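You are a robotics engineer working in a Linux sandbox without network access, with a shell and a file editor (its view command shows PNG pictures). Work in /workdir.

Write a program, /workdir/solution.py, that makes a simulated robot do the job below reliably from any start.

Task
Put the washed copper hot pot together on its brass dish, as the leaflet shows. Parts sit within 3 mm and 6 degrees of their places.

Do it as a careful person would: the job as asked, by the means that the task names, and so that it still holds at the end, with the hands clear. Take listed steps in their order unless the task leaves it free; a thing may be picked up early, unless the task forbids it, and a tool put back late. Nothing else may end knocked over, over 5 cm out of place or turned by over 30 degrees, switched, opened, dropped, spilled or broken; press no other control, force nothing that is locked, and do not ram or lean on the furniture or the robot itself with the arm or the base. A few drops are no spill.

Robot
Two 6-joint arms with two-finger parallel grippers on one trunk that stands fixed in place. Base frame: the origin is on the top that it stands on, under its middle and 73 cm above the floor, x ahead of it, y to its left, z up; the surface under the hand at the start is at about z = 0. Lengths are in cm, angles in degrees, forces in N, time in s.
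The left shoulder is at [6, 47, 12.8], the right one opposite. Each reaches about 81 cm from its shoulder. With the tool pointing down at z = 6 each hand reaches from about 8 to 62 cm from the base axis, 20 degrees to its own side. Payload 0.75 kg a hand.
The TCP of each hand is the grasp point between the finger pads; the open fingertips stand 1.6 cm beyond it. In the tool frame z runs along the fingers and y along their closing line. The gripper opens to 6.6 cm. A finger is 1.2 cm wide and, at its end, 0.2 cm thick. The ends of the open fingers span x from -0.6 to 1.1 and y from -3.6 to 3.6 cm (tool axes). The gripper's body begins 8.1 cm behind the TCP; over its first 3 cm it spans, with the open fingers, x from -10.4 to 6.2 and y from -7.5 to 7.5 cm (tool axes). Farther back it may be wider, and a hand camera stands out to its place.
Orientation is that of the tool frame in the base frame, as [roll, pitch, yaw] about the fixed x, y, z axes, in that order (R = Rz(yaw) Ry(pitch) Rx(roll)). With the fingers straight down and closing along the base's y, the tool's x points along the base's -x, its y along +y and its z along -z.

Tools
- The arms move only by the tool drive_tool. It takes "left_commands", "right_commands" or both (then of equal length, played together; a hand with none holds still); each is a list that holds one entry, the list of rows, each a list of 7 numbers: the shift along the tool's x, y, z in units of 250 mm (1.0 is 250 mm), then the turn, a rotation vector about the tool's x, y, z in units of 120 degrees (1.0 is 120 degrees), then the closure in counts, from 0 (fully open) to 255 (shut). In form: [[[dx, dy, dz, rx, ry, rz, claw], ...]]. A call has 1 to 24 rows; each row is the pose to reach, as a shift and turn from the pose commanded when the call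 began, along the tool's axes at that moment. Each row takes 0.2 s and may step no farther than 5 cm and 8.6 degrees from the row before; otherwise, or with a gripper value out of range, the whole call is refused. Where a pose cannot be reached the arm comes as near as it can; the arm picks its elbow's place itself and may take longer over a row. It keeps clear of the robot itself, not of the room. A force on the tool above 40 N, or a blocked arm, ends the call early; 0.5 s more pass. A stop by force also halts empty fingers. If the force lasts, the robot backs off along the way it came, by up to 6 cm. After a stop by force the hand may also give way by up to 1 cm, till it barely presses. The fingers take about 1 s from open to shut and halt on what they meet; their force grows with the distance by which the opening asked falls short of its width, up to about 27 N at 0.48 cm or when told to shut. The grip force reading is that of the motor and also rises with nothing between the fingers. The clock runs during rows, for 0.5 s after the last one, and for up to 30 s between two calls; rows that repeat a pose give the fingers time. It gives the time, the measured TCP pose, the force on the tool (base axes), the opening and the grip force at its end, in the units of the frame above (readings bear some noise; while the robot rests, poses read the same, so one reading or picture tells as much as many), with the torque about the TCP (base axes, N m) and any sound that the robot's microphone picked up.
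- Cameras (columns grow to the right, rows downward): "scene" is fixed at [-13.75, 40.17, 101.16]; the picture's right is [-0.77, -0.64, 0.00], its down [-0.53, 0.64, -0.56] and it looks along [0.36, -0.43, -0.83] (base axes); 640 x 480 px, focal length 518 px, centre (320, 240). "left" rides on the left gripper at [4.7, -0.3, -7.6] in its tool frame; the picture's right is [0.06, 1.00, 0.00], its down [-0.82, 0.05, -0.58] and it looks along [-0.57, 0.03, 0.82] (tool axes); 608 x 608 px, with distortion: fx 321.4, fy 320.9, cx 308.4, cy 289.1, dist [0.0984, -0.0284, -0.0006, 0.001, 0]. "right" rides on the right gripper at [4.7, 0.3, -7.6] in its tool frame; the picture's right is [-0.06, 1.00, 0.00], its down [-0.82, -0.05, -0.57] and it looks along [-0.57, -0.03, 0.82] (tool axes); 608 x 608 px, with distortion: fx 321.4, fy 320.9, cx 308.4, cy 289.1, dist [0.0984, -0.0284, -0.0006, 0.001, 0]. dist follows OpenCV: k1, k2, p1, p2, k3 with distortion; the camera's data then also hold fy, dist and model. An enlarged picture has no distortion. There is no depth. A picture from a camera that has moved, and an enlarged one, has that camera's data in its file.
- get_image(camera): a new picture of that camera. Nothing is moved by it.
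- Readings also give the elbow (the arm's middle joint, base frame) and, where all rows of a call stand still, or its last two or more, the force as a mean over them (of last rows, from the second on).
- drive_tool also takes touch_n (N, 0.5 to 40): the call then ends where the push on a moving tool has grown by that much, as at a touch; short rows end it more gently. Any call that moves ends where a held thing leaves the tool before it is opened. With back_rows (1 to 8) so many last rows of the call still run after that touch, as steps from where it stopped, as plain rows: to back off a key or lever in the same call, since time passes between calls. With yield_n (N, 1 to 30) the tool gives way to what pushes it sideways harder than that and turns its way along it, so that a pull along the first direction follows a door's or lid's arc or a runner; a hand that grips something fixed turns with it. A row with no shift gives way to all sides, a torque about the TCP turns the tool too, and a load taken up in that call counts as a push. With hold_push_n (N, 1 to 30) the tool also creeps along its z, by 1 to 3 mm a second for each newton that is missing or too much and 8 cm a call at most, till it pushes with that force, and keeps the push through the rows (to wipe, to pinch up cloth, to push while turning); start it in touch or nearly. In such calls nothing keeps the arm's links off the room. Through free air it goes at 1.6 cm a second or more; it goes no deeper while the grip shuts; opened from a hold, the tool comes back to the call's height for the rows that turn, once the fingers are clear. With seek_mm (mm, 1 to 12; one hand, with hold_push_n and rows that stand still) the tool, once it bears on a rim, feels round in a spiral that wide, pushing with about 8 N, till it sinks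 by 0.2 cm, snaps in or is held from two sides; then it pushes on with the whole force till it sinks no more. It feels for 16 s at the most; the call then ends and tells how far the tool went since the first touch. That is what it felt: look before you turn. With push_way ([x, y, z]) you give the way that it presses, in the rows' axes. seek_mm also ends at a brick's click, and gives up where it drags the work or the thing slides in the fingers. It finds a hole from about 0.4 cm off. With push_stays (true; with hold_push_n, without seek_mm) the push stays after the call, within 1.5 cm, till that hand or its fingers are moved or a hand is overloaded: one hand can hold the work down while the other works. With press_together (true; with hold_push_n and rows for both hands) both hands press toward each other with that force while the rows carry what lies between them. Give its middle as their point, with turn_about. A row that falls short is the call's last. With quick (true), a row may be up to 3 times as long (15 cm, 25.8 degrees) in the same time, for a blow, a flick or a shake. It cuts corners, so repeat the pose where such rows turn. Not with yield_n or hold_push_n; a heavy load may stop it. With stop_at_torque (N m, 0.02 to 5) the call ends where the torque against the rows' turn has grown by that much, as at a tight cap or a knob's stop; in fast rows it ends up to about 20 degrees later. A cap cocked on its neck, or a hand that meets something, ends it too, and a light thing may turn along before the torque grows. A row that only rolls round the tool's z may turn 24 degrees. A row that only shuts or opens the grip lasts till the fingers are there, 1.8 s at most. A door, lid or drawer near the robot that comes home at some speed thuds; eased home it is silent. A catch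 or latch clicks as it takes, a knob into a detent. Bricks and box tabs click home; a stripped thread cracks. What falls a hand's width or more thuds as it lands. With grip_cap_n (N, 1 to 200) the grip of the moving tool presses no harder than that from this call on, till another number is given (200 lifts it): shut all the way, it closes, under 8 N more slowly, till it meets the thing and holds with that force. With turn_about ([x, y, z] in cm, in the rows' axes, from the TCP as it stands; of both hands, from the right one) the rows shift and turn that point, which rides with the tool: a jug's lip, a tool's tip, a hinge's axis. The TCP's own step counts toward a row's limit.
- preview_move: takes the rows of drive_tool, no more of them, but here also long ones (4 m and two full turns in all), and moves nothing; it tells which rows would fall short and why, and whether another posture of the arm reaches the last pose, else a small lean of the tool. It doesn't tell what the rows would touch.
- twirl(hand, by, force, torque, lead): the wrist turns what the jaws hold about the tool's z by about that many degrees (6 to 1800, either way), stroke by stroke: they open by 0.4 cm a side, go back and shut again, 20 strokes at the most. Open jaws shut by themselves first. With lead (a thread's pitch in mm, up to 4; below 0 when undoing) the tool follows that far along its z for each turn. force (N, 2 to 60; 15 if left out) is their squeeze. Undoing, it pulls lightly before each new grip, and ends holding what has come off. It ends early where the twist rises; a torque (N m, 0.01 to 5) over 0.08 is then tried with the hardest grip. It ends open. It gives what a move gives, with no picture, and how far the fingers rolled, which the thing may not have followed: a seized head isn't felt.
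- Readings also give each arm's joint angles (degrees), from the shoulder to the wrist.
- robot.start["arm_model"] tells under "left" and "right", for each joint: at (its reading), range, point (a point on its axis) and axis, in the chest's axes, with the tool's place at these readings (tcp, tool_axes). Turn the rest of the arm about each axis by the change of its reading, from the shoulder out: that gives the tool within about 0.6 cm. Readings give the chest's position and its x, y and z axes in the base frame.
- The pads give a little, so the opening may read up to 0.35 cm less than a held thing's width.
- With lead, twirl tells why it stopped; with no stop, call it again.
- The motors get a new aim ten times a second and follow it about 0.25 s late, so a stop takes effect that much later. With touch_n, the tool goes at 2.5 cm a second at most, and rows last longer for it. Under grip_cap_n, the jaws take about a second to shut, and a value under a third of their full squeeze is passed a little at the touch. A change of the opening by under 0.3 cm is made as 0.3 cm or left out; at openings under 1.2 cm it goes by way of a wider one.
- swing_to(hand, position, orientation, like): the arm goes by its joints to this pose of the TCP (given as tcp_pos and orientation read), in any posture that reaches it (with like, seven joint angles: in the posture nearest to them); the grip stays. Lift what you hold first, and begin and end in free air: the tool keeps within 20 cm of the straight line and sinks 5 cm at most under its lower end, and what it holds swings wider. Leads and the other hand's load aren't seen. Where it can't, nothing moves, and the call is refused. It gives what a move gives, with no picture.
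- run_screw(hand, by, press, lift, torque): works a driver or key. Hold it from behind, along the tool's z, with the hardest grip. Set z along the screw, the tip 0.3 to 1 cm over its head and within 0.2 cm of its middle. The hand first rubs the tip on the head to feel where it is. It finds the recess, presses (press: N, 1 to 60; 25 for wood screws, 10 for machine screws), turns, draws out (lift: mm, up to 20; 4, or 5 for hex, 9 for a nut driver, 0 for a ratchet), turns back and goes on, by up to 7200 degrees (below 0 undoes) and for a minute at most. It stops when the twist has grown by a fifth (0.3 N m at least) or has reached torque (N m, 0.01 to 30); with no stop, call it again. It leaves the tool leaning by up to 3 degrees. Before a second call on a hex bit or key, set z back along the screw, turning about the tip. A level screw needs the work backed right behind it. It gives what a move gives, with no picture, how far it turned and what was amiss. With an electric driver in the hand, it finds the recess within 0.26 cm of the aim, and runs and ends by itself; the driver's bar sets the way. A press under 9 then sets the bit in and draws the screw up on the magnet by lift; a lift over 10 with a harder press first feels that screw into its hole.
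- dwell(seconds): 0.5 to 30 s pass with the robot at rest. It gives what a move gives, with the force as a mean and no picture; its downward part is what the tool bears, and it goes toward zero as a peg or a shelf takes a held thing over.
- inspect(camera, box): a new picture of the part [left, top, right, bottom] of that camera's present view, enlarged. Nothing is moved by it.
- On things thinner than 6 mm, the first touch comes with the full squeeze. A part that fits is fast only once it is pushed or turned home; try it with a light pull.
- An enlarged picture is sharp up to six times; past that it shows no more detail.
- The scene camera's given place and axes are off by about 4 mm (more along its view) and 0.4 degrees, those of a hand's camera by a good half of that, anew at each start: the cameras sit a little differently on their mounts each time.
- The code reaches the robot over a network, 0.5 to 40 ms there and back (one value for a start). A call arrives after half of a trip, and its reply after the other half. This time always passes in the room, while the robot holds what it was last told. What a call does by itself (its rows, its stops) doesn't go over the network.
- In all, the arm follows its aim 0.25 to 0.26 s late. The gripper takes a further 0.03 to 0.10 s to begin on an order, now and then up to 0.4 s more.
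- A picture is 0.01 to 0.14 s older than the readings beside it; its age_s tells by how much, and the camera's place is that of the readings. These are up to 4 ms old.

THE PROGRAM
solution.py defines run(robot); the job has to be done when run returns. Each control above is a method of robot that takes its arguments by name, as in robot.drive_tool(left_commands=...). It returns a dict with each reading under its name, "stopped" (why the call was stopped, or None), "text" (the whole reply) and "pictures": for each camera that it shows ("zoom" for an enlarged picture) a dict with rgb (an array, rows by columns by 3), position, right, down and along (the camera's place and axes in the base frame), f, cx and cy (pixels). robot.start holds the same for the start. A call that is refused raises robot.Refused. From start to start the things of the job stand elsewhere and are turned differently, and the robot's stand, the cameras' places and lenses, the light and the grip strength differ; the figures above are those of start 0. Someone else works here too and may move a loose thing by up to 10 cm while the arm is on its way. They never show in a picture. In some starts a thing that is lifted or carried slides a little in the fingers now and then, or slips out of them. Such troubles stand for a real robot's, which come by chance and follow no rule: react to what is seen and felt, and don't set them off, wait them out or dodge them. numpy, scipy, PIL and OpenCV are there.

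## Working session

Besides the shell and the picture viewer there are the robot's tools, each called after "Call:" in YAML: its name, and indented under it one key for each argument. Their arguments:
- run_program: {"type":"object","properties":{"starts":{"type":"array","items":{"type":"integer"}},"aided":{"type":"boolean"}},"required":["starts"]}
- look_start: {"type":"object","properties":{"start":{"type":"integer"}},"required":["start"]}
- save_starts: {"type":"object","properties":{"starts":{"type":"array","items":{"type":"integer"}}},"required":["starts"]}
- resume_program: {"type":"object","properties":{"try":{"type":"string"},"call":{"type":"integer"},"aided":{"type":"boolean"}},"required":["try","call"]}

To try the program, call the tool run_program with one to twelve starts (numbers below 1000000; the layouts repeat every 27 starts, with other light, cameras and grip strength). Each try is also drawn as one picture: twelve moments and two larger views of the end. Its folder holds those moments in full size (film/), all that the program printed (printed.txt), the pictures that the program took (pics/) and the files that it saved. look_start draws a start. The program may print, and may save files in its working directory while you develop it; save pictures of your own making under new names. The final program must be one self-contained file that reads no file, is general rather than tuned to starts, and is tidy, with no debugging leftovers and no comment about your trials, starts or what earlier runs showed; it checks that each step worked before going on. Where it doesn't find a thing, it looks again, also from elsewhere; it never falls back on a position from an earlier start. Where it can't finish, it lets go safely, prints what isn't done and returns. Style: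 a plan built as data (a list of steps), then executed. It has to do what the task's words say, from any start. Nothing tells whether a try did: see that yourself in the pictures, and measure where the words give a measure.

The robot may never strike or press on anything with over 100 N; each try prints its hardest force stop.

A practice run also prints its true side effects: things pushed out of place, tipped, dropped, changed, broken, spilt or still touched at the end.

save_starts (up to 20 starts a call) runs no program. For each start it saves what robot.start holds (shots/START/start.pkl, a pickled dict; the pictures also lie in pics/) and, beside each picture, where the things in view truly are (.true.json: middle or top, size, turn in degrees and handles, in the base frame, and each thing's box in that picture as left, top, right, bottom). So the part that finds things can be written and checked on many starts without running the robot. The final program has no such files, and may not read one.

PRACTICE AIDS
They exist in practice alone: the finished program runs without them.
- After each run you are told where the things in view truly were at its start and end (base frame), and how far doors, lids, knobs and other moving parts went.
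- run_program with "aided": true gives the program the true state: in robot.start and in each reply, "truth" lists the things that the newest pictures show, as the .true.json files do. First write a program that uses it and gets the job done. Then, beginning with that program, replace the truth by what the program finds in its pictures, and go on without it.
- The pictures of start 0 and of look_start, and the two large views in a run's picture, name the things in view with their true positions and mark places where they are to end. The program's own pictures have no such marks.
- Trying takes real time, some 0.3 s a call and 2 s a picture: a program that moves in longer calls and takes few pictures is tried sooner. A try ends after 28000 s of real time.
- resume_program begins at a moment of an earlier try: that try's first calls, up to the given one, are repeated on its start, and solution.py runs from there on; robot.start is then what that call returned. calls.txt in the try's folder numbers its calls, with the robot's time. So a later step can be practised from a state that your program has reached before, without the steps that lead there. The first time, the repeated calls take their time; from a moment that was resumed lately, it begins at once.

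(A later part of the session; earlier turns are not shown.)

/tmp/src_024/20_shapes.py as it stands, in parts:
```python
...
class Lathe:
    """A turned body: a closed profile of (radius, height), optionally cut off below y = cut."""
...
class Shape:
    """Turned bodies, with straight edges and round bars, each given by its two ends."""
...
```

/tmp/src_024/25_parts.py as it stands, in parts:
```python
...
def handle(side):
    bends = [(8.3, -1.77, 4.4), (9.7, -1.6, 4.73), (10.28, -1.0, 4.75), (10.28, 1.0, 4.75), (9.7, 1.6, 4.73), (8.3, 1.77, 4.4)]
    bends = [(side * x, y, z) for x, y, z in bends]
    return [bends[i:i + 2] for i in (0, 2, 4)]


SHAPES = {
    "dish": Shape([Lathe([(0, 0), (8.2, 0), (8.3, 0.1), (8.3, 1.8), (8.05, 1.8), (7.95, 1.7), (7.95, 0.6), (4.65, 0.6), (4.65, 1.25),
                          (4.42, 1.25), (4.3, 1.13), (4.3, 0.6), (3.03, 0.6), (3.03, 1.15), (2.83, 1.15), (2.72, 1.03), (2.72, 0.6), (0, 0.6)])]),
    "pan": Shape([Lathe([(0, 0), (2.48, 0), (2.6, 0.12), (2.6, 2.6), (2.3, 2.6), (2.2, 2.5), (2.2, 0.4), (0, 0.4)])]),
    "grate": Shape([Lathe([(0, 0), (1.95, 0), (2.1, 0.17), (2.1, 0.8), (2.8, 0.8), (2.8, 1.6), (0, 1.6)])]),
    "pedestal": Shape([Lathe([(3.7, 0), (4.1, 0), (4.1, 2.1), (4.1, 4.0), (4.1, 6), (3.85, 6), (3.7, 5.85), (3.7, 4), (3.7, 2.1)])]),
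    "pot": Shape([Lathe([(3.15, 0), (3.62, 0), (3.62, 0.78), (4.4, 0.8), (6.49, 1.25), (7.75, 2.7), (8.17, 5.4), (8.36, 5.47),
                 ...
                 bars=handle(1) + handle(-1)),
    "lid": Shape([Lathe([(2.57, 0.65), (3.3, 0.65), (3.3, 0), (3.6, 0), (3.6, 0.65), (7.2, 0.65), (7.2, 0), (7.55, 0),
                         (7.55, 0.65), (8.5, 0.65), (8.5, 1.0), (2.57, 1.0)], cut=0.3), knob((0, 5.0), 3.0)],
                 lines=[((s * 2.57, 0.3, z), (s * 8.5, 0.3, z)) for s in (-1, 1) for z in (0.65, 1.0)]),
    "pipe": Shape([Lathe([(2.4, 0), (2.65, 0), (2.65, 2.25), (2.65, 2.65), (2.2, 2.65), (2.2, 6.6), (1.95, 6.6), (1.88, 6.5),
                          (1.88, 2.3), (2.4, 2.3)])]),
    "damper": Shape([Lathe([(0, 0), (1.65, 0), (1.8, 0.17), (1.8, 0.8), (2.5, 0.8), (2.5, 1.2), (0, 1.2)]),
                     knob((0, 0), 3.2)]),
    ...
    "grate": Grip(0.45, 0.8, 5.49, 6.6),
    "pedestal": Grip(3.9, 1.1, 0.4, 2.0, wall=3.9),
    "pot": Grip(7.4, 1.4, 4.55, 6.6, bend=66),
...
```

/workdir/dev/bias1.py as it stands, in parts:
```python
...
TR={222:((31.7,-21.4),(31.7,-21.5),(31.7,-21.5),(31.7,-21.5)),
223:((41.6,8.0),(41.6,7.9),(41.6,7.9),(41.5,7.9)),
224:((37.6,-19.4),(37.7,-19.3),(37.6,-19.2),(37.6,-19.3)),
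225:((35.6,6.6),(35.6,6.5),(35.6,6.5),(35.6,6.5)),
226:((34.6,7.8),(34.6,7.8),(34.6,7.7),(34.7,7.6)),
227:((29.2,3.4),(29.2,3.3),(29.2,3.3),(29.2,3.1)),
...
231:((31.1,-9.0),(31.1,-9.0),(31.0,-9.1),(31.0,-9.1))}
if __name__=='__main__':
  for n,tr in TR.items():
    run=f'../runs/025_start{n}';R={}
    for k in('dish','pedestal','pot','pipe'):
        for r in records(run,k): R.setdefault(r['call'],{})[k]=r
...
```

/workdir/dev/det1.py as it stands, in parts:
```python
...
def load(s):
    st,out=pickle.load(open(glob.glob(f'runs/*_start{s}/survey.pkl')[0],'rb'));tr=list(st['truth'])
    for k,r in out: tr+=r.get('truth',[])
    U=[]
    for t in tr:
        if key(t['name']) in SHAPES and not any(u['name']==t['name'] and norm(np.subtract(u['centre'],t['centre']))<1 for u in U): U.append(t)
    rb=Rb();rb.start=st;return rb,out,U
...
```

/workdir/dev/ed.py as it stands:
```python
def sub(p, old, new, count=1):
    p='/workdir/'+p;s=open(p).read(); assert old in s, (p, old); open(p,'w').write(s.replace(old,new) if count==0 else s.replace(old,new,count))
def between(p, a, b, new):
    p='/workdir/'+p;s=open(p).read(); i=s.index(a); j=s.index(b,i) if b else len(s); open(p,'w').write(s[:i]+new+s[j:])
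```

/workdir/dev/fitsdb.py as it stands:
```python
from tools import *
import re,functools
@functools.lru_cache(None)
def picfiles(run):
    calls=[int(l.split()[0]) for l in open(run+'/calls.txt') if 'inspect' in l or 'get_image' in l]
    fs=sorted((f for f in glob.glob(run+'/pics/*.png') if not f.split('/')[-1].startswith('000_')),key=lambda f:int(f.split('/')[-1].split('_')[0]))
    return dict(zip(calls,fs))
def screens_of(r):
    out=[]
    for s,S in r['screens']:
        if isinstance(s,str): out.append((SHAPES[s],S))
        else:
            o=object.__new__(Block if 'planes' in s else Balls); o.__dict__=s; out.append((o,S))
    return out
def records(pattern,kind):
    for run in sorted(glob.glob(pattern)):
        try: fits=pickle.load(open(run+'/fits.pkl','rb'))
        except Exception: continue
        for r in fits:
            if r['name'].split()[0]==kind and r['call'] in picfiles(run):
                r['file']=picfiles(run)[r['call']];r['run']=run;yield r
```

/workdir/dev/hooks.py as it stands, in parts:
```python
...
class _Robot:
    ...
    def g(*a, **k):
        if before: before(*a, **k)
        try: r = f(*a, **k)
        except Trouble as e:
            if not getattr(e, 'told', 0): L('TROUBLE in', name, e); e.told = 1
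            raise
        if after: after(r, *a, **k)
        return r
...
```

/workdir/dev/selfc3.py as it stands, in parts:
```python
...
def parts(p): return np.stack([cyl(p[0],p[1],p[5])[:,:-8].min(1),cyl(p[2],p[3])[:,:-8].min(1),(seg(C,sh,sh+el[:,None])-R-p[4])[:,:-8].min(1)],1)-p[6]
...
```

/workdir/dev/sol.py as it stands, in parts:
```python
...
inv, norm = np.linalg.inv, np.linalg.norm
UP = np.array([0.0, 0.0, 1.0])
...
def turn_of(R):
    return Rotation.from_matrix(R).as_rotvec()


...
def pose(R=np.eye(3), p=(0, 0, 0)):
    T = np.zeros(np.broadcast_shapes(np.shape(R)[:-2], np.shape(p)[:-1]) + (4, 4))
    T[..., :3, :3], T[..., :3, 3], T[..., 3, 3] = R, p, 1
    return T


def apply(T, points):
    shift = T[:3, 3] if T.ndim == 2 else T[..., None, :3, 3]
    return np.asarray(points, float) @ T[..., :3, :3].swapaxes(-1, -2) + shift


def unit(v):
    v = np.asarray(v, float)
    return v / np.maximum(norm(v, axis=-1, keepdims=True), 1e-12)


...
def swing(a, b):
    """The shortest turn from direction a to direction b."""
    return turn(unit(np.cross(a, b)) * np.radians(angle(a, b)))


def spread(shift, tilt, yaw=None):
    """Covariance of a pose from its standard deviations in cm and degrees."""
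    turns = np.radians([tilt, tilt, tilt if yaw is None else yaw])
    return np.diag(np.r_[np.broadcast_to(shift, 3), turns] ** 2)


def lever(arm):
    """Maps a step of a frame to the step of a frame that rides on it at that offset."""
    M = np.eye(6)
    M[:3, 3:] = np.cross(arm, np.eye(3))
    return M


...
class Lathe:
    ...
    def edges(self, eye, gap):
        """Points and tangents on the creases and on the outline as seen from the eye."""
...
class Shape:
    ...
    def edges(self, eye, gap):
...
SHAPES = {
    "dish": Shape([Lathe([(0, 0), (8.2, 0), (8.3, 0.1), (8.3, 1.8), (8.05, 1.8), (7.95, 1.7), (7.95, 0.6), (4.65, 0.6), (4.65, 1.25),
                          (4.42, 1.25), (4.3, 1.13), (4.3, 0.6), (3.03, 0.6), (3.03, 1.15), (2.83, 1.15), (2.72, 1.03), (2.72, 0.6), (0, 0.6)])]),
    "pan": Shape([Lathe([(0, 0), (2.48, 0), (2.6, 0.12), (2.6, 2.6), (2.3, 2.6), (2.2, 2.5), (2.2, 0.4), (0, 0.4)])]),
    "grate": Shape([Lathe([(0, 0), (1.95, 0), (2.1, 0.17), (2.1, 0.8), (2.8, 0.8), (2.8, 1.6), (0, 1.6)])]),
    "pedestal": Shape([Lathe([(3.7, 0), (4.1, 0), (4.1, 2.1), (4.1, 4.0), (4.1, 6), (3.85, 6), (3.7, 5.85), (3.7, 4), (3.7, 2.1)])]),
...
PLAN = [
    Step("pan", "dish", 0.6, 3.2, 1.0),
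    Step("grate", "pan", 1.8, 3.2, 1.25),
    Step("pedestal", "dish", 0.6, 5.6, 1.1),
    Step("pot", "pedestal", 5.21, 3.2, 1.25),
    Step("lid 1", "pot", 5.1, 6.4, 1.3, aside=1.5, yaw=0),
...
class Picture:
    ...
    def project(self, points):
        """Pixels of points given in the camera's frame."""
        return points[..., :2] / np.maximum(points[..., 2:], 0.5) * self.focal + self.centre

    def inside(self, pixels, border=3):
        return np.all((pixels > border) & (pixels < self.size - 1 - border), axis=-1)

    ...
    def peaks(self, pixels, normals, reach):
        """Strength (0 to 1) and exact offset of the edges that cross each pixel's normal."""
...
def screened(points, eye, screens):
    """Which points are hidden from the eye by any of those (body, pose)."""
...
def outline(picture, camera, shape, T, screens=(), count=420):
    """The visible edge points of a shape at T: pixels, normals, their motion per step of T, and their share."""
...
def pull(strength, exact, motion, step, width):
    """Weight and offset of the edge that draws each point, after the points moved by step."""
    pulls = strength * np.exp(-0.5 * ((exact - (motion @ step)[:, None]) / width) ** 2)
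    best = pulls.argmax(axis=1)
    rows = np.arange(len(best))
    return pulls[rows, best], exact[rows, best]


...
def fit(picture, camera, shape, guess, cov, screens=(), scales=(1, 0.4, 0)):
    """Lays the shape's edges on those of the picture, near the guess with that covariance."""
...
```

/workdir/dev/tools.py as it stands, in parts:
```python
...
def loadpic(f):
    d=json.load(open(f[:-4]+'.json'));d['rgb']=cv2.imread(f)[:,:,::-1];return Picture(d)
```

```bash
cd /workdir/dev; cat > ba2.py <<'EOF'
from fitsdb import *
from bias1 import TR
KINDS=['dish','pan','grate','pedestal','pot','lid','pipe','damper']
NAMES=['dish','pan','grate','pedestal','pot','lid 1','lid 2','pipe','damper']
Z={'dish':0}
for s in PLAN: Z[s.part]=Z[s.on]+s.rise
def system(pic,cam,shape,T,screens):
    view=inv(cam)@T;eye=inv(view)[:3,3];gap=max(shape.radius*22/420,3*view[2,3]/pic.focal[0])
    points,tangents=shape.edges(eye,gap);local=apply(view,points);px=pic.project(local)
    seen=pic.inside(px)&(local[:,2]>2);seen[seen]=~screened(apply(T,points[seen]),cam[:3,3],screens);points=points[seen]
    px,n,m,_=outline(pic,cam,shape,T,screens)
    w,e=pull(*pic.peaks(px,n,4),m,np.zeros(6),1.0)
    prof=shape.lathes[0].profile;rz=np.c_[np.hypot(*points[:,:2].T),points[:,2]]
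    a,b=prof,np.roll(prof,-1,0);t=(((rz[:,None]-a)*(b-a)).sum(2)/((b-a)**2).sum(1)).clip(0,1)
    d=norm(a+t[...,None]*(b-a)-rz[:,None],axis=2);k=d.argmin(1);i=np.arange(len(k));t=t[i,k];ok=d[i,k]<1e-3
    if len(shape.lines): ok&=abs(points[:,1]-.3)>1e-6
    s=m[:,:3]@T[:3,:3];g=np.c_[(s[:,:2]*unit(points[:,:2])).sum(1),s[:,2]]*ok[:,None]
    J=np.zeros((len(k),len(prof),2));J[i,k]+=g*(1-t)[:,None];J[i,(k+1)%len(prof)]+=g*t[:,None]
    A=np.c_[m,J.reshape(len(k),-1),e]
    return A.T*w@A
if __name__=='__main__':
    out=[]
    for n,c,f,R in pickle.load(open('ba.pkl','rb')):
        pic=loadpic(f);S={}
        for name,r in R.items():
            sh=SHAPES[name.split()[0]];sc=screens_of(r)
            F=fit(pic,r['cam'],sh,r['T'],spread(.1,.5),sc,(0,0))
            if F.count>=40: S[name]=(F.T,system(pic,r['cam'],sh,F.T,sc),F.count)
        if len(S)>1: out.append((n,c,r['phase'],r['cam'],S))
    pickle.dump(out,open('ba2.pkl','wb'));print(len(out))
EOF
cat > ba3.py <<'EOF'
from ba2 import *
data=pickle.load(open('ba2.pkl','rb'));runs=sorted({d[0] for d in data})
slot={};N=0
for k in KINDS: m=2*len(SHAPES[k].lathes[0].profile);slot[k]=np.arange(N,N+m);N+=m
NS=N
for n in runs:
    for name in NAMES: slot[n,name]=np.arange(N,N+2);N+=2
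def solve(sd,truth=True,weights=None):
    H=np.zeros((N,N));g=np.zeros(N);parts=[]
    for ip,(n,c,ph,cam,S) in enumerate(data):
        first=max(S,key=lambda k:S[k][2]);T0=S[first][0];S0=pose(swing(UP,T0[:3,2]),T0[:3,3]-Z[first]*T0[:3,2])
        idx=np.unique(np.concatenate([np.r_[slot[k.split()[0]],slot[n,k]] for k in S]));L=len(idx);M=np.zeros((L+9,L+9))
        for k,(T,A,cnt) in S.items():
            E=S0@pose(p=Z[k]*UP);st=np.r_[E[:3,3]-T[:3,3],turn_of(swing(T[:3,2],E[:3,2]))]
            ms=len(slot[k.split()[0]]);B=np.zeros((7+ms,L+9))
            B[:6,L:L+6]=lever(E[:3,3]-S0[:3,3]);B[[0,1],np.searchsorted(idx,slot[n,k])]=1
            if 'lid' in k: B[3:6,L+5+int(k[-1])]=E[:3,2]
            B[6+np.arange(ms),np.searchsorted(idx,slot[k.split()[0]])]=1
            B[:6,-1]=st;B[-1,-1]=-1;B[-1,-1]=-1
            M+=B.T@A@B/2.5**2
        M[L:L+8,L:L+8]+=np.diag([1,1,1,400,400,1e6,100,100])
        keep=np.r_[np.arange(L),L+8];el=np.arange(L,L+8)
        Rm=M[np.ix_(keep,keep)]-M[np.ix_(keep,el)]@inv(M[np.ix_(el,el)])@M[np.ix_(el,keep)]
        w=1 if weights is None else weights[ip]
        H[np.ix_(idx,idx)]+=w*Rm[:L,:L];g[idx]-=w*Rm[:L,L];parts.append((idx,Rm))
    P=np.r_[np.full(NS,sd**-2),np.full(N-NS,.25**-2)];mu=np.zeros(N)
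    for n in runs:
        P[slot[n,'dish']]=1e6
        if n in TR and truth:
            for k,t in zip(('pedestal','pot','pipe'),TR[n][1:]): P[slot[n,k]]=.04**-2;mu[slot[n,k]]=np.subtract(t,TR[n][0])
    C=inv(H+np.diag(P));x=C@(g+P*mu)
    return x,np.sqrt(np.diag(C))
if __name__=='__main__':
  for sd,truth in((1e-4,False),(.05,False),(.05,True)):
    x,s=solve(sd,truth)
    print('sd',sd,'truth',truth)
    for j,k in enumerate(('pedestal','pot','pipe')):
        E=np.array([x[slot[n,k]]-np.subtract(TR[n][j+1],TR[n][0]) for n in TR]);print('  ',k,'mean',E.mean(0),'rms',np.sqrt((E**2).sum(1).mean()).round(3),'y',E[:,1])
    if sd>.01:
      for k in KINDS:
        p=SHAPES[k].lathes[0].profile;d=x[slot[k]].reshape(-1,2);e=s[slot[k]].reshape(-1,2)
        print('  ',k,' '.join(f'({a[0]:g},{a[1]:g}):{b[0]:+.2f},{b[1]:+.2f}' for a,b,c in zip(p,d,e) if c.min()<.03))
EOF
export OMP_NUM_THREADS=1; timeout 500 python3 ba2.py && timeout 60 python3 ba3.py
```

```text
538
sd 0.0001 truth False
   pedestal mean [0.02 0.05] rms 0.097 y [ 0.14  0.15 -0.06  0.06  0.02  0.07  0.02  0.1  -0.01 -0.01]
   pot mean [0.02 0.06] rms 0.131 y [ 0.07  0.05 -0.12  0.08  0.08  0.08  0.04  0.29 -0.05  0.09]
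   pipe mean [-0.05  0.12] rms 0.201 y [ 0.06  0.11  0.01 -0.02  0.22  0.35  0.12  0.3  -0.04  0.04]
sd 0.05 truth False
   pedestal mean [0.02 0.03] rms 0.085 y [ 0.09  0.12 -0.06  0.04 -0.02  0.04  0.02  0.12  0.01 -0.01]
   pot mean [0.02 0.01] rms 0.107 y [-0.    0.03 -0.15  0.07  0.04  0.    0.01  0.22 -0.07 -0.  ]
   pipe mean [-0.03  0.03] rms 0.152 y [ 0.05  0.05 -0.07 -0.02  0.05  0.2   0.01  0.27 -0.16 -0.07]
   dish (8.2,0):+0.08,+0.02 (8.3,0.1):+0.02,-0.04 (8.3,1.8):+0.03,-0.01 (8.05,1.8):-0.01,-0.01 (7.95,1.7):+0.04,+0.02 (7.95,0.6):+0.02,-0.01 (4.65,0.6):+0.02,+0.01 (4.65,1.25):+0.02,+0.00 (4.42,1.25):+0.02,+0.03 (4.3,1.13):-0.01,-0.03 (4.3,0.6):-0.01,+0.01 (3.03,0.6):+0.01,+0.02 (3.03,1.15):+0.00,+0.03 (2.83,1.15):+0.00,+0.01 (2.72,1.03):-0.01,-0.00 (2.72,0.6):-0.00,+0.02
   pan (2.6,0.12):-0.00,+0.21 (2.6,2.6):-0.00,-0.07 (2.3,2.6):-0.01,-0.02 (2.2,2.5):-0.01,-0.03 (2.2,0.4):-0.01,-0.04
   grate (2.8,0.8):+0.01,+0.03 (2.8,1.6):+0.01,+0.04
   pedestal (3.7,0):+0.08,+0.02 (4.1,0):+0.07,+0.08 (4.1,2.1):+0.06,-0.01 (4.1,4):+0.08,+0.00 (4.1,6):+0.08,-0.03 (3.85,6):+0.08,-0.01 (3.7,5.85):+0.08,-0.01 (3.7,4):+0.09,+0.02 (3.7,2.1):+0.07,+0.01
   pot (6.49,1.25):+0.05,-0.03 (7.75,2.7):+0.02,-0.05 (8.17,5.4):+0.03,-0.00 (8.36,5.47):+0.09,+0.03 (8.36,5.75):+0.12,+0.00 (7.77,5.75):+0.10,-0.00 (7.34,2.98):+0.11,-0.09 (6.29,1.68):+0.08,-0.10 (2.71,1.23):+0.03,-0.06 (2.5,5.35):-0.02,-0.00 (2.95,5.35):+0.03,-0.01 (2.95,5.75):+0.04,-0.00 (2.3,5.75):+0.03,+0.00 (2.21,9.95):+0.03,+0.01 (1.91,9.95):+0.02,+0.01 (2.41,0.79):+0.05,+0.02
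   lid (2.57,0.65):-0.01,-0.00 (3.3,0):-0.03,+0.01 (3.6,0):-0.05,+0.01 (8.5,0.65):-0.02,-0.02 (8.5,1):-0.02,-0.01 (2.57,1):-0.01,+0.01
   pipe (2.65,0):+0.07,+0.01 (2.65,2.25):+0.05,-0.03 (2.65,2.65):+0.04,-0.03 (2.2,2.65):+0.04,+0.01 (2.2,6.6):+0.03,+0.02 (1.95,6.6):+0.03,+0.03 (1.88,6.5):+0.03,+0.01 (1.88,2.3):+0.03,-0.02
   damper (2.5,0.8):-0.02,+0.04 (2.5,1.2):-0.03,+0.00
sd 0.05 truth True
   pedestal mean [0.02 0.03] rms 0.08 y [ 0.08  0.12 -0.05  0.04 -0.02  0.04  0.01  0.11  0.01 -0.01]
   pot mean [ 0.01 -0.  ] rms 0.064 y [-0.02  0.   -0.1   0.05  0.02 -0.03 -0.    0.09 -0.03  0.01]
   pipe mean [-0.03  0.01] rms 0.091 y [ 0.02  0.02 -0.02 -0.02  0.03  0.14  0.    0.1  -0.09 -0.05]
   dish (8.2,0):+0.08,+0.03 (8.3,0.1):+0.02,-0.03 (8.3,1.8):+0.02,-0.01 (8.05,1.8):-0.01,-0.01 (7.95,1.7):+0.04,+0.02 (7.95,0.6):+0.02,-0.01 (4.65,0.6):+0.02,+0.02 (4.65,1.25):+0.02,+0.01 (4.42,1.25):+0.02,+0.04 (4.3,1.13):-0.01,-0.03 (4.3,0.6):-0.01,+0.01 (3.03,0.6):+0.01,+0.02 (3.03,1.15):+0.00,+0.03 (2.83,1.15):+0.00,+0.02 (2.72,1.03):-0.01,-0.00 (2.72,0.6):-0.00,+0.02
   pan (2.6,0.12):-0.00,+0.22 (2.6,2.6):-0.00,-0.06 (2.3,2.6):-0.02,-0.02 (2.2,2.5):-0.01,-0.03 (2.2,0.4):-0.01,-0.03
   grate (2.8,0.8):+0.01,+0.03 (2.8,1.6):+0.01,+0.04
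   pedestal (3.7,0):+0.08,+0.02 (4.1,0):+0.07,+0.08 (4.1,2.1):+0.06,-0.01 (4.1,4):+0.08,+0.00 (4.1,6):+0.08,-0.02 (3.85,6):+0.08,-0.00 (3.7,5.85):+0.08,-0.01 (3.7,4):+0.09,+0.03 (3.7,2.1):+0.07,+0.01
   pot (6.49,1.25):+0.06,-0.03 (7.75,2.7):+0.02,-0.05 (8.17,5.4):+0.03,-0.00 (8.36,5.47):+0.09,+0.03 (8.36,5.75):+0.12,-0.00 (7.77,5.75):+0.10,-0.00 (7.34,2.98):+0.12,-0.09 (6.29,1.68):+0.08,-0.10 (2.71,1.23):+0.03,-0.06 (2.5,5.35):-0.02,-0.00 (2.95,5.35):+0.03,-0.01 (2.95,5.75):+0.04,-0.01 (2.3,5.75):+0.03,+0.00 (2.21,9.95):+0.03,+0.01 (1.91,9.95):+0.02,+0.01 (2.41,0.79):+0.05,+0.02
   lid (2.57,0.65):-0.01,-0.00 (3.3,0):-0.03,+0.01 (3.6,0):-0.05,+0.01 (8.5,0.65):-0.02,-0.02 (8.5,1):-0.02,-0.01 (2.57,1):-0.01,+0.01
   pipe (2.65,0):+0.07,+0.01 (2.65,2.25):+0.05,-0.03 (2.65,2.65):+0.04,-0.03 (2.2,2.65):+0.04,+0.01 (2.2,6.6):+0.03,+0.02 (1.95,6.6):+0.03,+0.03 (1.88,6.5):+0.03,+0.01 (1.88,2.3):+0.03,-0.02
   damper (2.5,0.8):-0.02,+0.04 (2.5,1.2):-0.03,+0.00
```

```bash
cd /workdir/dev; cat > ba4.py <<'EOF'
from ba3 import *
import collections
def show(x,s,kinds):
    for j,k in enumerate(('pedestal','pot','pipe')):
        E=np.array([x[slot[n,k]]-np.subtract(TR[n][j+1],TR[n][0]) for n in TR]);print('  ',k,'mean',E.mean(0),'rms',np.sqrt((E**2).sum(1).mean()).round(3),'y',E[:,1])
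    for k in kinds:
        p=SHAPES[k].lathes[0].profile;d=x[slot[k]].reshape(-1,2);e=s[slot[k]].reshape(-1,2)
        print('  ',k,' '.join(f'({a[0]:g},{a[1]:g}):{b[0]:+.2f},{b[1]:+.2f}' for a,b,c in zip(p,d,e) if c.min()<.03))
w=np.array([not any('lid' in k for k in d[4]) for d in data])*1.
print(collections.Counter((d[2],tuple(sorted(d[4]))) for d,k in zip(data,w) if k and 'pot' in d[4]))
show(*solve(.05,True,w),['dish','pedestal','pot'])
EOF
OMP_NUM_THREADS=1 timeout 200 python3 ba4.py; cd ..; ls runs/025_start229/v | sed -n '60,90p' | tr '\n' ' '
```

```text
Counter({('placepot', ('dish', 'pedestal', 'pot')): 18, ('placelid1', ('dish', 'pot')): 5, ('picklid1', ('dish', 'pedestal', 'pot')): 3, ('picklid1', ('dish', 'pot')): 3, ('placelid1', ('dish', 'pedestal', 'pot')): 3, ('picklid2', ('dish', 'pedestal', 'pot')): 3, ('placelid2', ('dish', 'pot')): 2, ('picklid2', ('dish', 'pot')): 1, ('pickpipe', ('dish', 'pedestal', 'pot')): 1})
   pedestal mean [0.02 0.03] rms 0.08 y [ 0.09  0.12 -0.06  0.04 -0.02  0.04  0.01  0.11  0.01 -0.01]
   pot mean [0.01 0.02] rms 0.074 y [ 0.01  0.06 -0.08  0.02  0.04  0.03  0.01  0.13 -0.03  0.01]
   pipe mean [0. 0.] rms 0.001 y [ 0. -0.  0. -0.  0.  0.  0.  0.  0.  0.]
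   dish (8.2,0):+0.02,+0.05 (8.3,0.1):-0.04,-0.00 (8.3,1.8):-0.03,+0.01 (8.05,1.8):-0.07,+0.01 (7.95,1.7):-0.02,+0.04 (7.95,0.6):-0.04,+0.02 (4.65,0.6):-0.01,+0.04 (4.65,1.25):-0.02,+0.03 (4.42,1.25):-0.01,+0.06 (4.3,1.13):-0.04,-0.01 (4.3,0.6):-0.04,+0.04 (3.03,0.6):-0.01,+0.04 (3.03,1.15):-0.02,+0.05 (2.83,1.15):-0.02,+0.04 (2.72,1.03):-0.03,+0.02 (2.72,0.6):-0.02,+0.03
   pedestal (3.7,0):+0.06,+0.02 (4.1,0):+0.04,+0.09 (4.1,2.1):+0.03,+0.00 (4.1,4):+0.05,+0.00 (4.1,6):+0.05,-0.04 (3.85,6):+0.05,-0.02 (3.7,5.85):+0.05,-0.03 (3.7,4):+0.07,+0.02 (3.7,2.1):+0.05,+0.01
   pot (6.49,1.25):+0.01,-0.02 (7.75,2.7):-0.02,-0.03 (8.36,5.47):+0.02,-0.02 (8.36,5.75):+0.06,-0.04 (7.77,5.75):+0.04,-0.04 (7.34,2.98):+0.03,-0.09 (6.29,1.68):+0.00,-0.08 (2.71,1.23):+0.01,-0.02 (2.5,5.35):-0.04,-0.00 (2.95,5.35):-0.00,-0.04 (2.95,5.75):+0.01,-0.04 (2.3,5.75):+0.01,-0.03 (2.21,9.95):-0.00,-0.04 (1.91,9.95):-0.00,-0.06
0182_placepedestal_l.jpg 0186_placepedestal_r.jpg 0187_placepedestal_l.jpg 0195_survey_s.jpg 0197_pickpot_r.jpg 0200_pickpot_r.jpg 0209_placepot_l.jpg 0210_placepot_r.jpg 0219_placepot_l.jpg 0220_placepot_r.jpg 0222_placepot_l.jpg 0223_placepot_r.jpg 0226_placepot_l.jpg 0227_placepot_r.jpg 0229_placepot_l.jpg 0230_placepot_r.jpg 0232_placepot_l.jpg 0233_placepot_r.jpg 0236_placepot_l.jpg 0237_placepot_r.jpg 0244_survey_s.jpg 0246_gauge_r.jpg 0250_picklid1_l.jpg 0254_picklid1_l.jpg 0268_placelid1_r.jpg 0269_placelid1_l.jpg 0275_placelid1_r.jpg 0276_placelid1_l.jpg 0282_placelid1_r.jpg 0283_placelid1_l.jpg 0286_placelid1_r.jpg 
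```

```bash
cd /workdir; cat > /tmp/e.py <<'EOF'
import sys; sys.path.insert(0,'/workdir/dev')
from ed import *
between('src/25_parts.py' if 'SHAPES = {' in open('/workdir/src/25_parts.py').read() else 'src/20_shapes.py','    "pedestal": Shape(','    "lid": Shape(','''    "pedestal": Shape([Lathe([(3.77, 0), (4.17, 0), (4.17, 2.1), (4.17, 4.0), (4.17, 5.97), (3.92, 5.99), (3.77, 5.83),
                              (3.77, 4.0), (3.77, 2.1)])]),
    "pot": Shape([Lathe([(3.15, 0), (3.62, 0), (3.62, 0.78), (4.4, 0.8), (6.53, 1.22), (7.76, 2.66), (8.19, 5.4),
                         (8.42, 5.47), (8.45, 5.73), (7.85, 5.73), (7.42, 2.89), (6.34, 1.59), (2.73, 1.19), (2.48, 5.35),
                         (2.97, 5.33), (2.98, 5.73), (2.32, 5.73), (2.23, 9.94), (1.92, 9.93), (2.44, 0.79), (3.15, 0.79)],
                        soft=(3, 5, 6))],
                 bars=handle(1) + handle(-1)),
''')
f='src/25_parts.py' if 'SHAPES = {' in open('/workdir/src/25_parts.py').read() else 'src/20_shapes.py'
between(f,'    "pipe": Shape(','    "damper": Shape(','''    "pipe": Shape([Lathe([(2.4, 0), (2.7, 0), (2.69, 2.22), (2.68, 2.62), (2.23, 2.65), (2.22, 6.61), (1.97, 6.62),
                          (1.9, 6.5), (1.9, 2.3), (2.4, 2.3)])]),
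''')
between(f,'    "dish": Shape(','    "pan": Shape(','''    "dish": Shape([Lathe([(0, 0), (8.24, 0), (8.29, 0.08), (8.29, 1.8), (8.01, 1.8), (7.96, 1.72), (7.94, 0.6), (4.65, 0.6),
                          (4.65, 1.25), (4.42, 1.28), (4.28, 1.11), (4.28, 0.6), (3.03, 0.6), (3.03, 1.18), (2.82, 1.17),
                          (2.7, 1.03), (2.7, 0.6), (0, 0.6)])]),
''')
sub('src/25_parts.py','wall=3.9)','wall=3.95)')
EOF
python3 /tmp/e.py; cd dev; export OMP_NUM_THREADS=1; timeout 400 python3 ba2.py && timeout 60 python3 ba3.py | head -16; timeout 100 python3 ba4.py | tail -6
```

```text
538
sd 0.0001 truth False
   pedestal mean [0.01 0.03] rms 0.082 y [ 0.09  0.12 -0.06  0.04 -0.02  0.03  0.01  0.14 -0.   -0.01]
   pot mean [0.02 0.01] rms 0.101 y [ 0.    0.   -0.11  0.05  0.01 -0.02  0.    0.22 -0.08 -0.  ]
   pipe mean [-0.02  0.04] rms 0.168 y [ 0.02  0.04 -0.06 -0.06  0.11  0.28  0.02  0.25 -0.14 -0.09]
sd 0.05 truth False
   pedestal mean [0.01 0.03] rms 0.084 y [ 0.1   0.12 -0.05  0.04 -0.03  0.03  0.01  0.14 -0.   -0.01]
   pot mean [0.02 0.  ] rms 0.105 y [ 0.01  0.02 -0.15  0.06  0.01 -0.02  0.01  0.21 -0.09 -0.02]
   pipe mean [-0.01  0.01] rms 0.16 y [ 0.05  0.04 -0.1  -0.04  0.03  0.21 -0.02  0.26 -0.21 -0.12]
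   dish (8.24,0):+0.04,-0.01 (8.29,0.08):+0.02,-0.04 (8.29,1.8):+0.04,-0.02 (8.01,1.8):+0.02,-0.03 (7.96,1.72):+0.04,-0.01 (7.94,0.6):+0.03,-0.02 (4.65,0.6):+0.03,+0.01 (4.65,1.25):+0.02,-0.01 (4.42,1.28):+0.02,+0.00 (4.28,1.11):+0.00,-0.03 (4.28,0.6):+0.00,+0.01 (3.03,0.6):+0.02,+0.01 (3.03,1.18):+0.01,+0.01 (2.82,1.17):+0.01,-0.00 (2.7,1.03):-0.00,-0.01 (2.7,0.6):+0.00,-0.00
   pan (2.6,0.12):-0.00,+0.23 (2.6,2.6):-0.01,-0.07 (2.3,2.6):-0.01,-0.03 (2.2,2.5):-0.01,-0.04 (2.2,0.4):-0.01,-0.04
   grate (2.8,0.8):+0.01,+0.03 (2.8,1.6):+0.01,+0.04
   pedestal (3.77,0):+0.04,+0.02 (4.17,0):+0.02,+0.05 (4.17,2.1):+0.02,+0.01 (4.17,4):+0.02,+0.01 (4.17,5.97):+0.02,-0.01 (3.92,5.99):+0.02,-0.00 (3.77,5.83):+0.02,-0.00 (3.77,4):+0.03,+0.02 (3.77,2.1):+0.01,+0.05
   pot (6.53,1.22):+0.02,-0.00 (7.76,2.66):+0.00,+0.01 (8.19,5.4):+0.01,-0.00 (8.42,5.47):+0.04,+0.03 (8.45,5.73):+0.04,+0.02 (7.85,5.73):+0.03,+0.02 (7.42,2.89):+0.05,-0.01 (6.34,1.59):+0.04,-0.02 (2.73,1.19):+0.01,-0.03 (2.48,5.35):+0.00,+0.00 (2.97,5.33):+0.01,+0.01 (2.98,5.73):+0.01,+0.01 (2.32,5.73):+0.02,+0.02 (2.23,9.94):+0.01,+0.01 (1.92,9.93):+0.01,+0.02 (2.44,0.79):+0.03,+0.01
   lid (2.57,0.65):-0.01,-0.01 (3.3,0):-0.03,+0.01 (3.6,0):-0.05,+0.01 (8.5,0.65):-0.03,-0.02 (8.5,1):-0.02,-0.01 (2.57,1):-0.02,+0.01
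   pipe (2.7,0):+0.04,+0.01 (2.69,2.22):+0.04,-0.03 (2.68,2.62):+0.03,-0.04 (2.23,2.65):+0.02,-0.03 (2.22,6.61):+0.01,-0.02 (1.97,6.62):+0.01,-0.00 (1.9,6.5):+0.01,-0.02 (1.9,2.3):+0.01,-0.02
   damper (2.5,0.8):-0.02,+0.04 (2.5,1.2):-0.03,+0.01
   pedestal mean [0.01 0.03] rms 0.079 y [ 0.1   0.11 -0.04  0.03 -0.02  0.03  0.01  0.13 -0.   -0.01]
   pot mean [0.01 0.  ] rms 0.071 y [ 0.01  0.04 -0.08  0.    0.01  0.   -0.01  0.12 -0.06 -0.02]
   pipe mean [0. 0.] rms 0.002 y [ 0. -0.  0. -0.  0.  0.  0.  0.  0.  0.]
   dish (8.24,0):-0.01,+0.01 (8.29,0.08):-0.02,-0.02 (8.29,1.8):-0.01,-0.01 (8.01,1.8):-0.03,-0.01 (7.96,1.72):-0.00,-0.00 (7.94,0.6):-0.01,+0.00 (4.65,0.6):+0.00,+0.03 (4.65,1.25):-0.00,+0.00 (4.42,1.28):-0.00,+0.02 (4.28,1.11):-0.02,-0.01 (4.28,0.6):-0.02,+0.02 (3.03,0.6):-0.00,+0.03 (3.03,1.18):-0.01,+0.02 (2.82,1.17):-0.01,+0.01 (2.7,1.03):-0.02,+0.00 (2.7,0.6):-0.01,+0.01
   pedestal (3.77,0):+0.02,+0.01 (4.17,0):-0.01,+0.06 (4.17,2.1):-0.00,+0.02 (4.17,4):-0.00,+0.01 (4.17,5.97):-0.00,-0.03 (3.92,5.99):-0.00,-0.01 (3.77,5.83):-0.00,-0.02 (3.77,4):+0.01,+0.02 (3.77,2.1):-0.00,+0.05
   pot (6.53,1.22):-0.01,+0.00 (7.76,2.66):-0.03,+0.01 (8.19,5.4):-0.03,+0.00 (8.42,5.47):-0.01,-0.00 (8.45,5.73):-0.01,-0.02 (7.85,5.73):-0.02,-0.02 (7.42,2.89):+0.00,-0.03 (6.34,1.59):-0.00,-0.03 (2.73,1.19):-0.00,-0.01 (2.48,5.35):-0.02,-0.00 (2.97,5.33):-0.01,-0.02 (2.98,5.73):-0.01,-0.02 (2.32,5.73):+0.00,-0.02 (2.23,9.94):-0.01,-0.03 (1.92,9.93):-0.02,-0.04
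```

```bash
cd /workdir/dev; OMP_NUM_THREADS=1 timeout 550 python3 bias1.py | grep " pot  "
```

```text
222 pot    az -100 el 28 f  572 pot-dish err [ 0.09 -0.03 -0.02] belief [-0.13 -0.02  0.02] tilt dish [0.18 0.04] pot [0.05 0.03] 475
223 pot    az  -92 el 30 f  551 pot-dish err [0.   0.03 0.  ] belief [-0.17  0.03  0.03] tilt dish [0.07 0.24] pot [0.02 0.33] 406
224 pot    az  -94 el 21 f  354 pot-dish err [0.26 0.14 0.07] belief [0.17 0.14 0.05] tilt dish [-0.2   0.08] pot [ 0.09 -0.16] 306
225 pot    az  -97 el 32 f  541 pot-dish err [ 0.03 -0.04 -0.02] belief [-0.14 -0.03  0.02] tilt dish [ 0.09 -0.19] pot [-0.13 -0.02] 369
226 pot    az  -98 el 30 f  560 pot-dish err [ 0.03 -0.   -0.02] belief [-0.22  0.    0.04] tilt dish [-0.19  0.03] pot [-0.18  0.1 ] 415
227 pot    az -107 el 31 f  556 pot-dish err [ 0.03 -0.04 -0.01] belief [-0.19 -0.04  0.04] tilt dish [-0.08 -0.02] pot [-0.06  0.04] 417
228 pot    az  -93 el 30 f  551 pot-dish err [0.02 0.12 0.  ] belief [-0.18  0.12  0.04] tilt dish [0.04 0.04] pot [-0.17  0.19] 398
229 pot    az -106 el 31 f  552 pot-dish err [-0.11 -0.06 -0.02] belief [-0.36 -0.06  0.04] tilt dish [-0.03 -0.02] pot [-0.23  0.17] 373
230 pot    az  -82 el 31 f  552 pot-dish err [0.1  0.   0.01] belief [-0.09  0.    0.03] tilt dish [-0.16 -0.01] pot [-0.16  0.09] 392
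231 pot    az  -95 el 31 f  559 pot-dish err [ 0.07  0.12 -0.01] belief [-0.17  0.12  0.05] tilt dish [ 0.04 -0.07] pot [-0.03  0.03] 393
```

```bash
cd /workdir; sed -n '/PLACE pipe/,/PICK damper/p' runs/025_start227/log.txt | grep -v "settle\|grip\|fit s" | cut -c1-140 | tail -42
```

```text
[317]    fit r lid 2 OK  0.50/135/0.7 step [-0.04  0.06 -0.03] [-0.2 -0.1 -0.1] chi 1.2 sd 0.06
[317]    fit r pipe OK  0.50/402/0.9 step [ 0.03 -0.18  0.01] [-0.   0.1  0. ] chi 0.8 sd 0.19 0.50 0.50
[318]    fit l pot BAD 0.63/13/0.0 step [-0.    0.09  0.  ] [-0. -0. -0.] chi 0.7 sd 0.11
[318]    fit l lid 1 OK  0.88/50/0.3 step [-0.02 -0.01 -0.05] [-0.1  0.1  0.3] chi 0.7 sd 0.11
[318]    fit l lid 2 OK  0.51/134/0.6 step [ 0.06 -0.09 -0.03] [0.2 0.  0.2] chi 1.7 sd 0.07
[318]    fit l pipe OK  0.52/535/0.9 step [-0.06  0.04  0.09] [0.3 0.2 0. ] chi 1.3 sd 0.09
[318]   watch None rel [-0.   -0.07  2.67] tilt 0.4 yaw -0.3 sd [0.04 0.05 0.04] misfit [0.07 2.69] []
[320]   glide off [ 0.05 -0.13  0.23] lag-sag [-0.01  0.03  0.3   0.05  0.08 -0.09]
[321]    fit r pot OK  0.47/34/0.1 step [ 0.05 -0.04  0.01] [ 0.1  0.  -0. ] chi 1.0 sd 0.07
[321]    fit r lid 1 OK  0.70/114/0.5 step [-0.03  0.04  0.01] [ 0.   0.2 -0.1] chi 1.0 sd 0.07
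[321]    fit r lid 2 OK  0.53/142/0.7 step [-0.04  0.08 -0.04] [-0.2 -0.   0. ] chi 1.6 sd 0.06
[321]    fit r pipe OK  0.52/551/0.9 step [-0.01 -0.13  0.07] [ 0.8 -0.1 -0. ] chi 0.9 sd 0.18 0.52 0.52
[322]    fit l pot BAD 0.22/14/0.0 step [ 0.02  0.05 -0.01] [-0.  0. -0.] chi 0.5 sd 0.10
[322]    fit l lid 1 OK  0.80/63/0.4 step [-0.   -0.02 -0.06] [-0.   0.   0.1] chi 0.7 sd 0.09
[322]    fit l lid 2 OK  0.55/128/0.6 step [ 0.03 -0.06 -0.01] [0.2 0.  0. ] chi 1.3 sd 0.05
[322]    fit l pipe OK  0.51/537/0.9 step [-0.1   0.18  0.05] [0.2 0.8 0.1] chi 2.5 sd 0.08
[322]   watch None rel [-0.04 -0.12 -0.01] tilt 0.5 yaw -0.1 sd [0.03 0.04 0.03] misfit [0.13 0.04] []
[322]   centre
[323]   glide off [-0.06 -0.1   0.07] lag-sag [ 0.09 -0.03  0.15  0.09 -0.03 -0.17]
[324]    fit r pot OK  0.41/35/0.1 step [ 0.04 -0.05  0.01] [ 0.1  0.  -0. ] chi 1.0 sd 0.07
[324]    fit r lid 1 OK  0.71/113/0.5 step [-0.03  0.04  0.01] [ 0.   0.1 -0.1] chi 1.0 sd 0.06
[324]    fit r lid 2 OK  0.53/144/0.7 step [-0.03  0.07 -0.04] [-0.1 -0.   0. ] chi 1.4 sd 0.05
[324]    fit r pipe OK  0.48/551/0.9 step [ 0.02 -0.03  0.03] [ 1.  -0.1 -0. ] chi 0.8 sd 0.16 0.48 0.48
[325]    fit l pot BAD 0.14/12/0.0 step [ 0.01  0.01 -0.  ] [-0.  0. -0.] chi 0.2 sd 0.07
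[325]    fit l lid 1 OK  0.76/65/0.4 step [ 0.02 -0.02 -0.03] [ 0.  -0.   0.1] chi 0.5 sd 0.06
[325]    fit l lid 2 OK  0.55/126/0.6 step [ 0.03 -0.05 -0.01] [ 0.2 -0.   0. ] chi 1.2 sd 0.05
[325]    fit l pipe OK  0.53/534/0.9 step [-0.08  0.08  0.07] [-0.6  0.4 -0.1] chi 2.1 sd 0.08
[325]   watch None rel [-0.07  0.05 -0.02] tilt 0.5 yaw -0.3 sd [0.03 0.04 0.03] misfit [0.09 0.04] []
[325]   centred [-0.09  0.  ]
[325]   release
[328]    fit r pot OK  0.42/36/0.1 step [ 0.04 -0.05  0.01] [ 0.1  0.  -0. ] chi 1.0 sd 0.07
[328]    fit r lid 1 OK  0.70/111/0.5 step [-0.03  0.03  0.01] [ 0.   0.1 -0. ] chi 0.9 sd 0.06
[328]    fit r lid 2 OK  0.53/144/0.7 step [-0.03  0.07 -0.04] [-0.2  0.   0. ] chi 1.4 sd 0.05
[328]    fit r pipe OK  0.55/593/1.0 step [-0.   -0.08  0.03] [ 0.4 -0.2 -0. ] chi 0.4 sd 0.21 0.55 0.55
[329]    fit l lid 1 BAD 0.86/23/0.2 step [-0.04 -0.   -0.02] [-0.   0.1  0.1] chi 0.4 sd 0.13
[329]    fit l lid 2 OK  0.55/120/0.5 step [ 0.02 -0.06 -0.08] [ 0.1  0.  -0. ] chi 0.8 sd 0.13
[329]    fit l pipe OK  0.55/514/0.9 step [-0.09  0.12  0.11] [-0.7  0.5  0. ] chi 2.1 sd 0.11
[329]   watch None rel [-0.1   0.07 -0.02] tilt 0.5 yaw -0.3 sd [0.03 0.05 0.04] misfit [0.12 0.04] []
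[329] SURVEY
[329]   route left 24 to [26.99 46.99 25.81] zmax 25.8 q [  2. -16.  99.  -2.  98.   1.]
[331]   route right 27 to [ 26.99 -47.01  25.81] zmax 26.1 q [  3. -17.  99.  -4.  95.   1.]
[337] PICK damper right lean -30 [ 25.83 -35.87   0.74] tilt 1 q [  12.   12.  122.   20.   65. -139.] t 655.9
```

```bash
cd /workdir; cat runs/0{13,17,18,19,20,21,22,23,24,25}*/printed.txt | grep -v "^calls" | cut -c1-110 | sort | uniq -c | sort -rn | head -40; for d in runs/02[345]*; do grep -H "Setback" $d/printed.txt | cut -c6-100; done
```

```text
     36 The hot pot stands assembled on its dish.
     11 Setback: the lid 1 did not go down into its seat.
     11 Setback: no clear way for the right arm.
     10 Setback: the damper is not where it was.
      6 Setback: a pose was out of the left arm's reach.
      4 vey
      4 TypeError: list indices must be integers or slices, not numpy.bool
      4 Setback: the lid 1 left the fingers.
      4 Setback: the lid 1 cannot be brought to its seat in this grip.
      4 Not done: the damper is not on the pipe.
      4     pictures = self.overlook(self.arms[(spot[1] < 0) != far], spot)
      4                              ~~~~~~~~~^^^^^^^^^^^^^^^^^^^^^^
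      4 
      3 Setback: the right arm was stopped on its way.
      3 Setback: the pot is not where it was.
      3 Setback: the pipe is not where it was.
      3 Setback: the fingers did not close on the damper.
      2 Setback: the right arm stopped: stopped in row 4 (right hand): the force on the tool passed its limit at 40 N 
      2 Setback: the pan is not where it was.
      2 Setback: the lid 2 left the fingers.
      2 Setback: the lid 1 does not sit right.
      2 Setback: the left arm stopped: stopped in row 3 (left hand): the force on the tool passed its limit at 40 N (t
      2 Not done: the pipe is not on the pot.
      2 Not done: the lid 2 is not on the pot.
      2 Not done: the lid 1 is not on the pot.
      1 move 8.0 0.0 2 bend 87.5 Fr -12.8 Fz -9.0 
      1 move 6.0 0.0 2 bend 69.2 Fr -18.1 Fz -9.7 
      1 move 4.0 0.0 2 bend 69.0 Fr -18.8 Fz -9.2 
      1 move 4.0 0.0 2 bend 52.5 Fr -21.5 Fz -9.6 
      1 move 3.0 0.0 3 bend 15.2 Fr -9.8 Fz -5.6 
      1 move 2.0 0.0 4 bend 14.8 Fr -9.7 Fz -6.4 
      1 move 2.0 0.0 2 bend 52.5 Fr -22.1 Fz -11.0 
      1 move 1.0 0.0 8 bend 32.3 Fr -27.6 Fz -12.8 
      1 move 1.0 0.0 8 bend 15.9 Fr -11.5 Fz -5.4 
      1 move 0.0 4.0 8 bend 26.0 Fr -24.5 Fz -13.9 
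      1 move -8.0 -0.0 2 bend 104.5 Fr 13.9 Fz -4.0 
      1 move -6.0 -0.0 2 bend 85.9 Fr 18.6 Fz -3.2 
      1 move -6.0 -0.0 12 bend 85.9 Fr 19.3 Fz -4.3 
      1 move -4.0 -0.0 2 bend 80.4 Fr 20.4 Fz -4.7 
      1 move -4.0 -0.0 2 bend 67.8 Fr 23.1 Fz -4.2 
023_start204/printed.txt:Setback: the right arm was stopped on its way.
023_start208/printed.txt:Setback: the grate is not where it was.
023_start208/printed.txt:Setback: the lid 1 did not go down into its seat.
023_start208/printed.txt:Setback: the lid 1 cannot be brought to its seat in this grip.
023_start208/printed.txt:Setback: the lid 1 cannot be brought to its seat in this grip.
023_start208/printed.txt:Setback: the lid 1 left the fingers.
023_start208/printed.txt:Setback: the lid 2 left the fingers.
023_start212/printed.txt:Setback: the pipe is not where it was.
023_start214/printed.txt:Setback: the lid 1 does not sit right.
023_start214/printed.txt:Setback: the lid 1 did not go down into its seat.
023_start214/printed.txt:Setback: no clear way for the right arm.
023_start214/printed.txt:Setback: the lid 1 does not sit right.
023_start214/printed.txt:Setback: no clear way for the right arm.
023_start214/printed.txt:Setback: no clear way for the right arm.
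023_start214/printed.txt:Setback: no clear way for the right arm.
023_start215/printed.txt:Setback: the lid 1 cannot be brought to its seat in this grip.
023_start215/printed.txt:Setback: the lid 1 did not go down into its seat.
023_start215/printed.txt:Setback: the lid 2 did not go down into its seat.
023_start215/printed.txt:Setback: no clear way for the right arm.
023_start215/printed.txt:Setback: no clear way for the right arm.
023_start216/printed.txt:Setback: the pan was not seen over its seat.
023_start217/printed.txt:Setback: the pot is turned otherwise than it seemed.
023_start217/printed.txt:Setback: a pose was out of the left arm's reach.
023_start217/printed.txt:Setback: a pose was out of the left arm's reach.
023_start217/printed.txt:Setback: a pose was out of the left arm's reach.
023_start217/printed.txt:Setback: a pose was out of the left arm's reach.
023_start217/printed.txt:Setback: a pose was out of the left arm's reach.
023_start217/printed.txt:Setback: a pose was out of the left arm's reach.
024_start218/printed.txt:Setback: the lid 1 left the fingers.
024_start219/printed.txt:Setback: the pot is not where it was.
024_start220/printed.txt:Setback: the lid 1 cannot be brought to its seat in this grip.
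024_start220/printed.txt:Setback: the pipe is not where it was.
025_start223/printed.txt:Setback: the pedestal is not where it was.
025_start224/printed.txt:Setback: the pot is not where it was.
025_start226/printed.txt:Setback: the pedestal left the fingers.
025_start230/printed.txt:Setback: the lid 1 left the fingers.cat: 'runs/020*/printed.txt': No such file or directory
```

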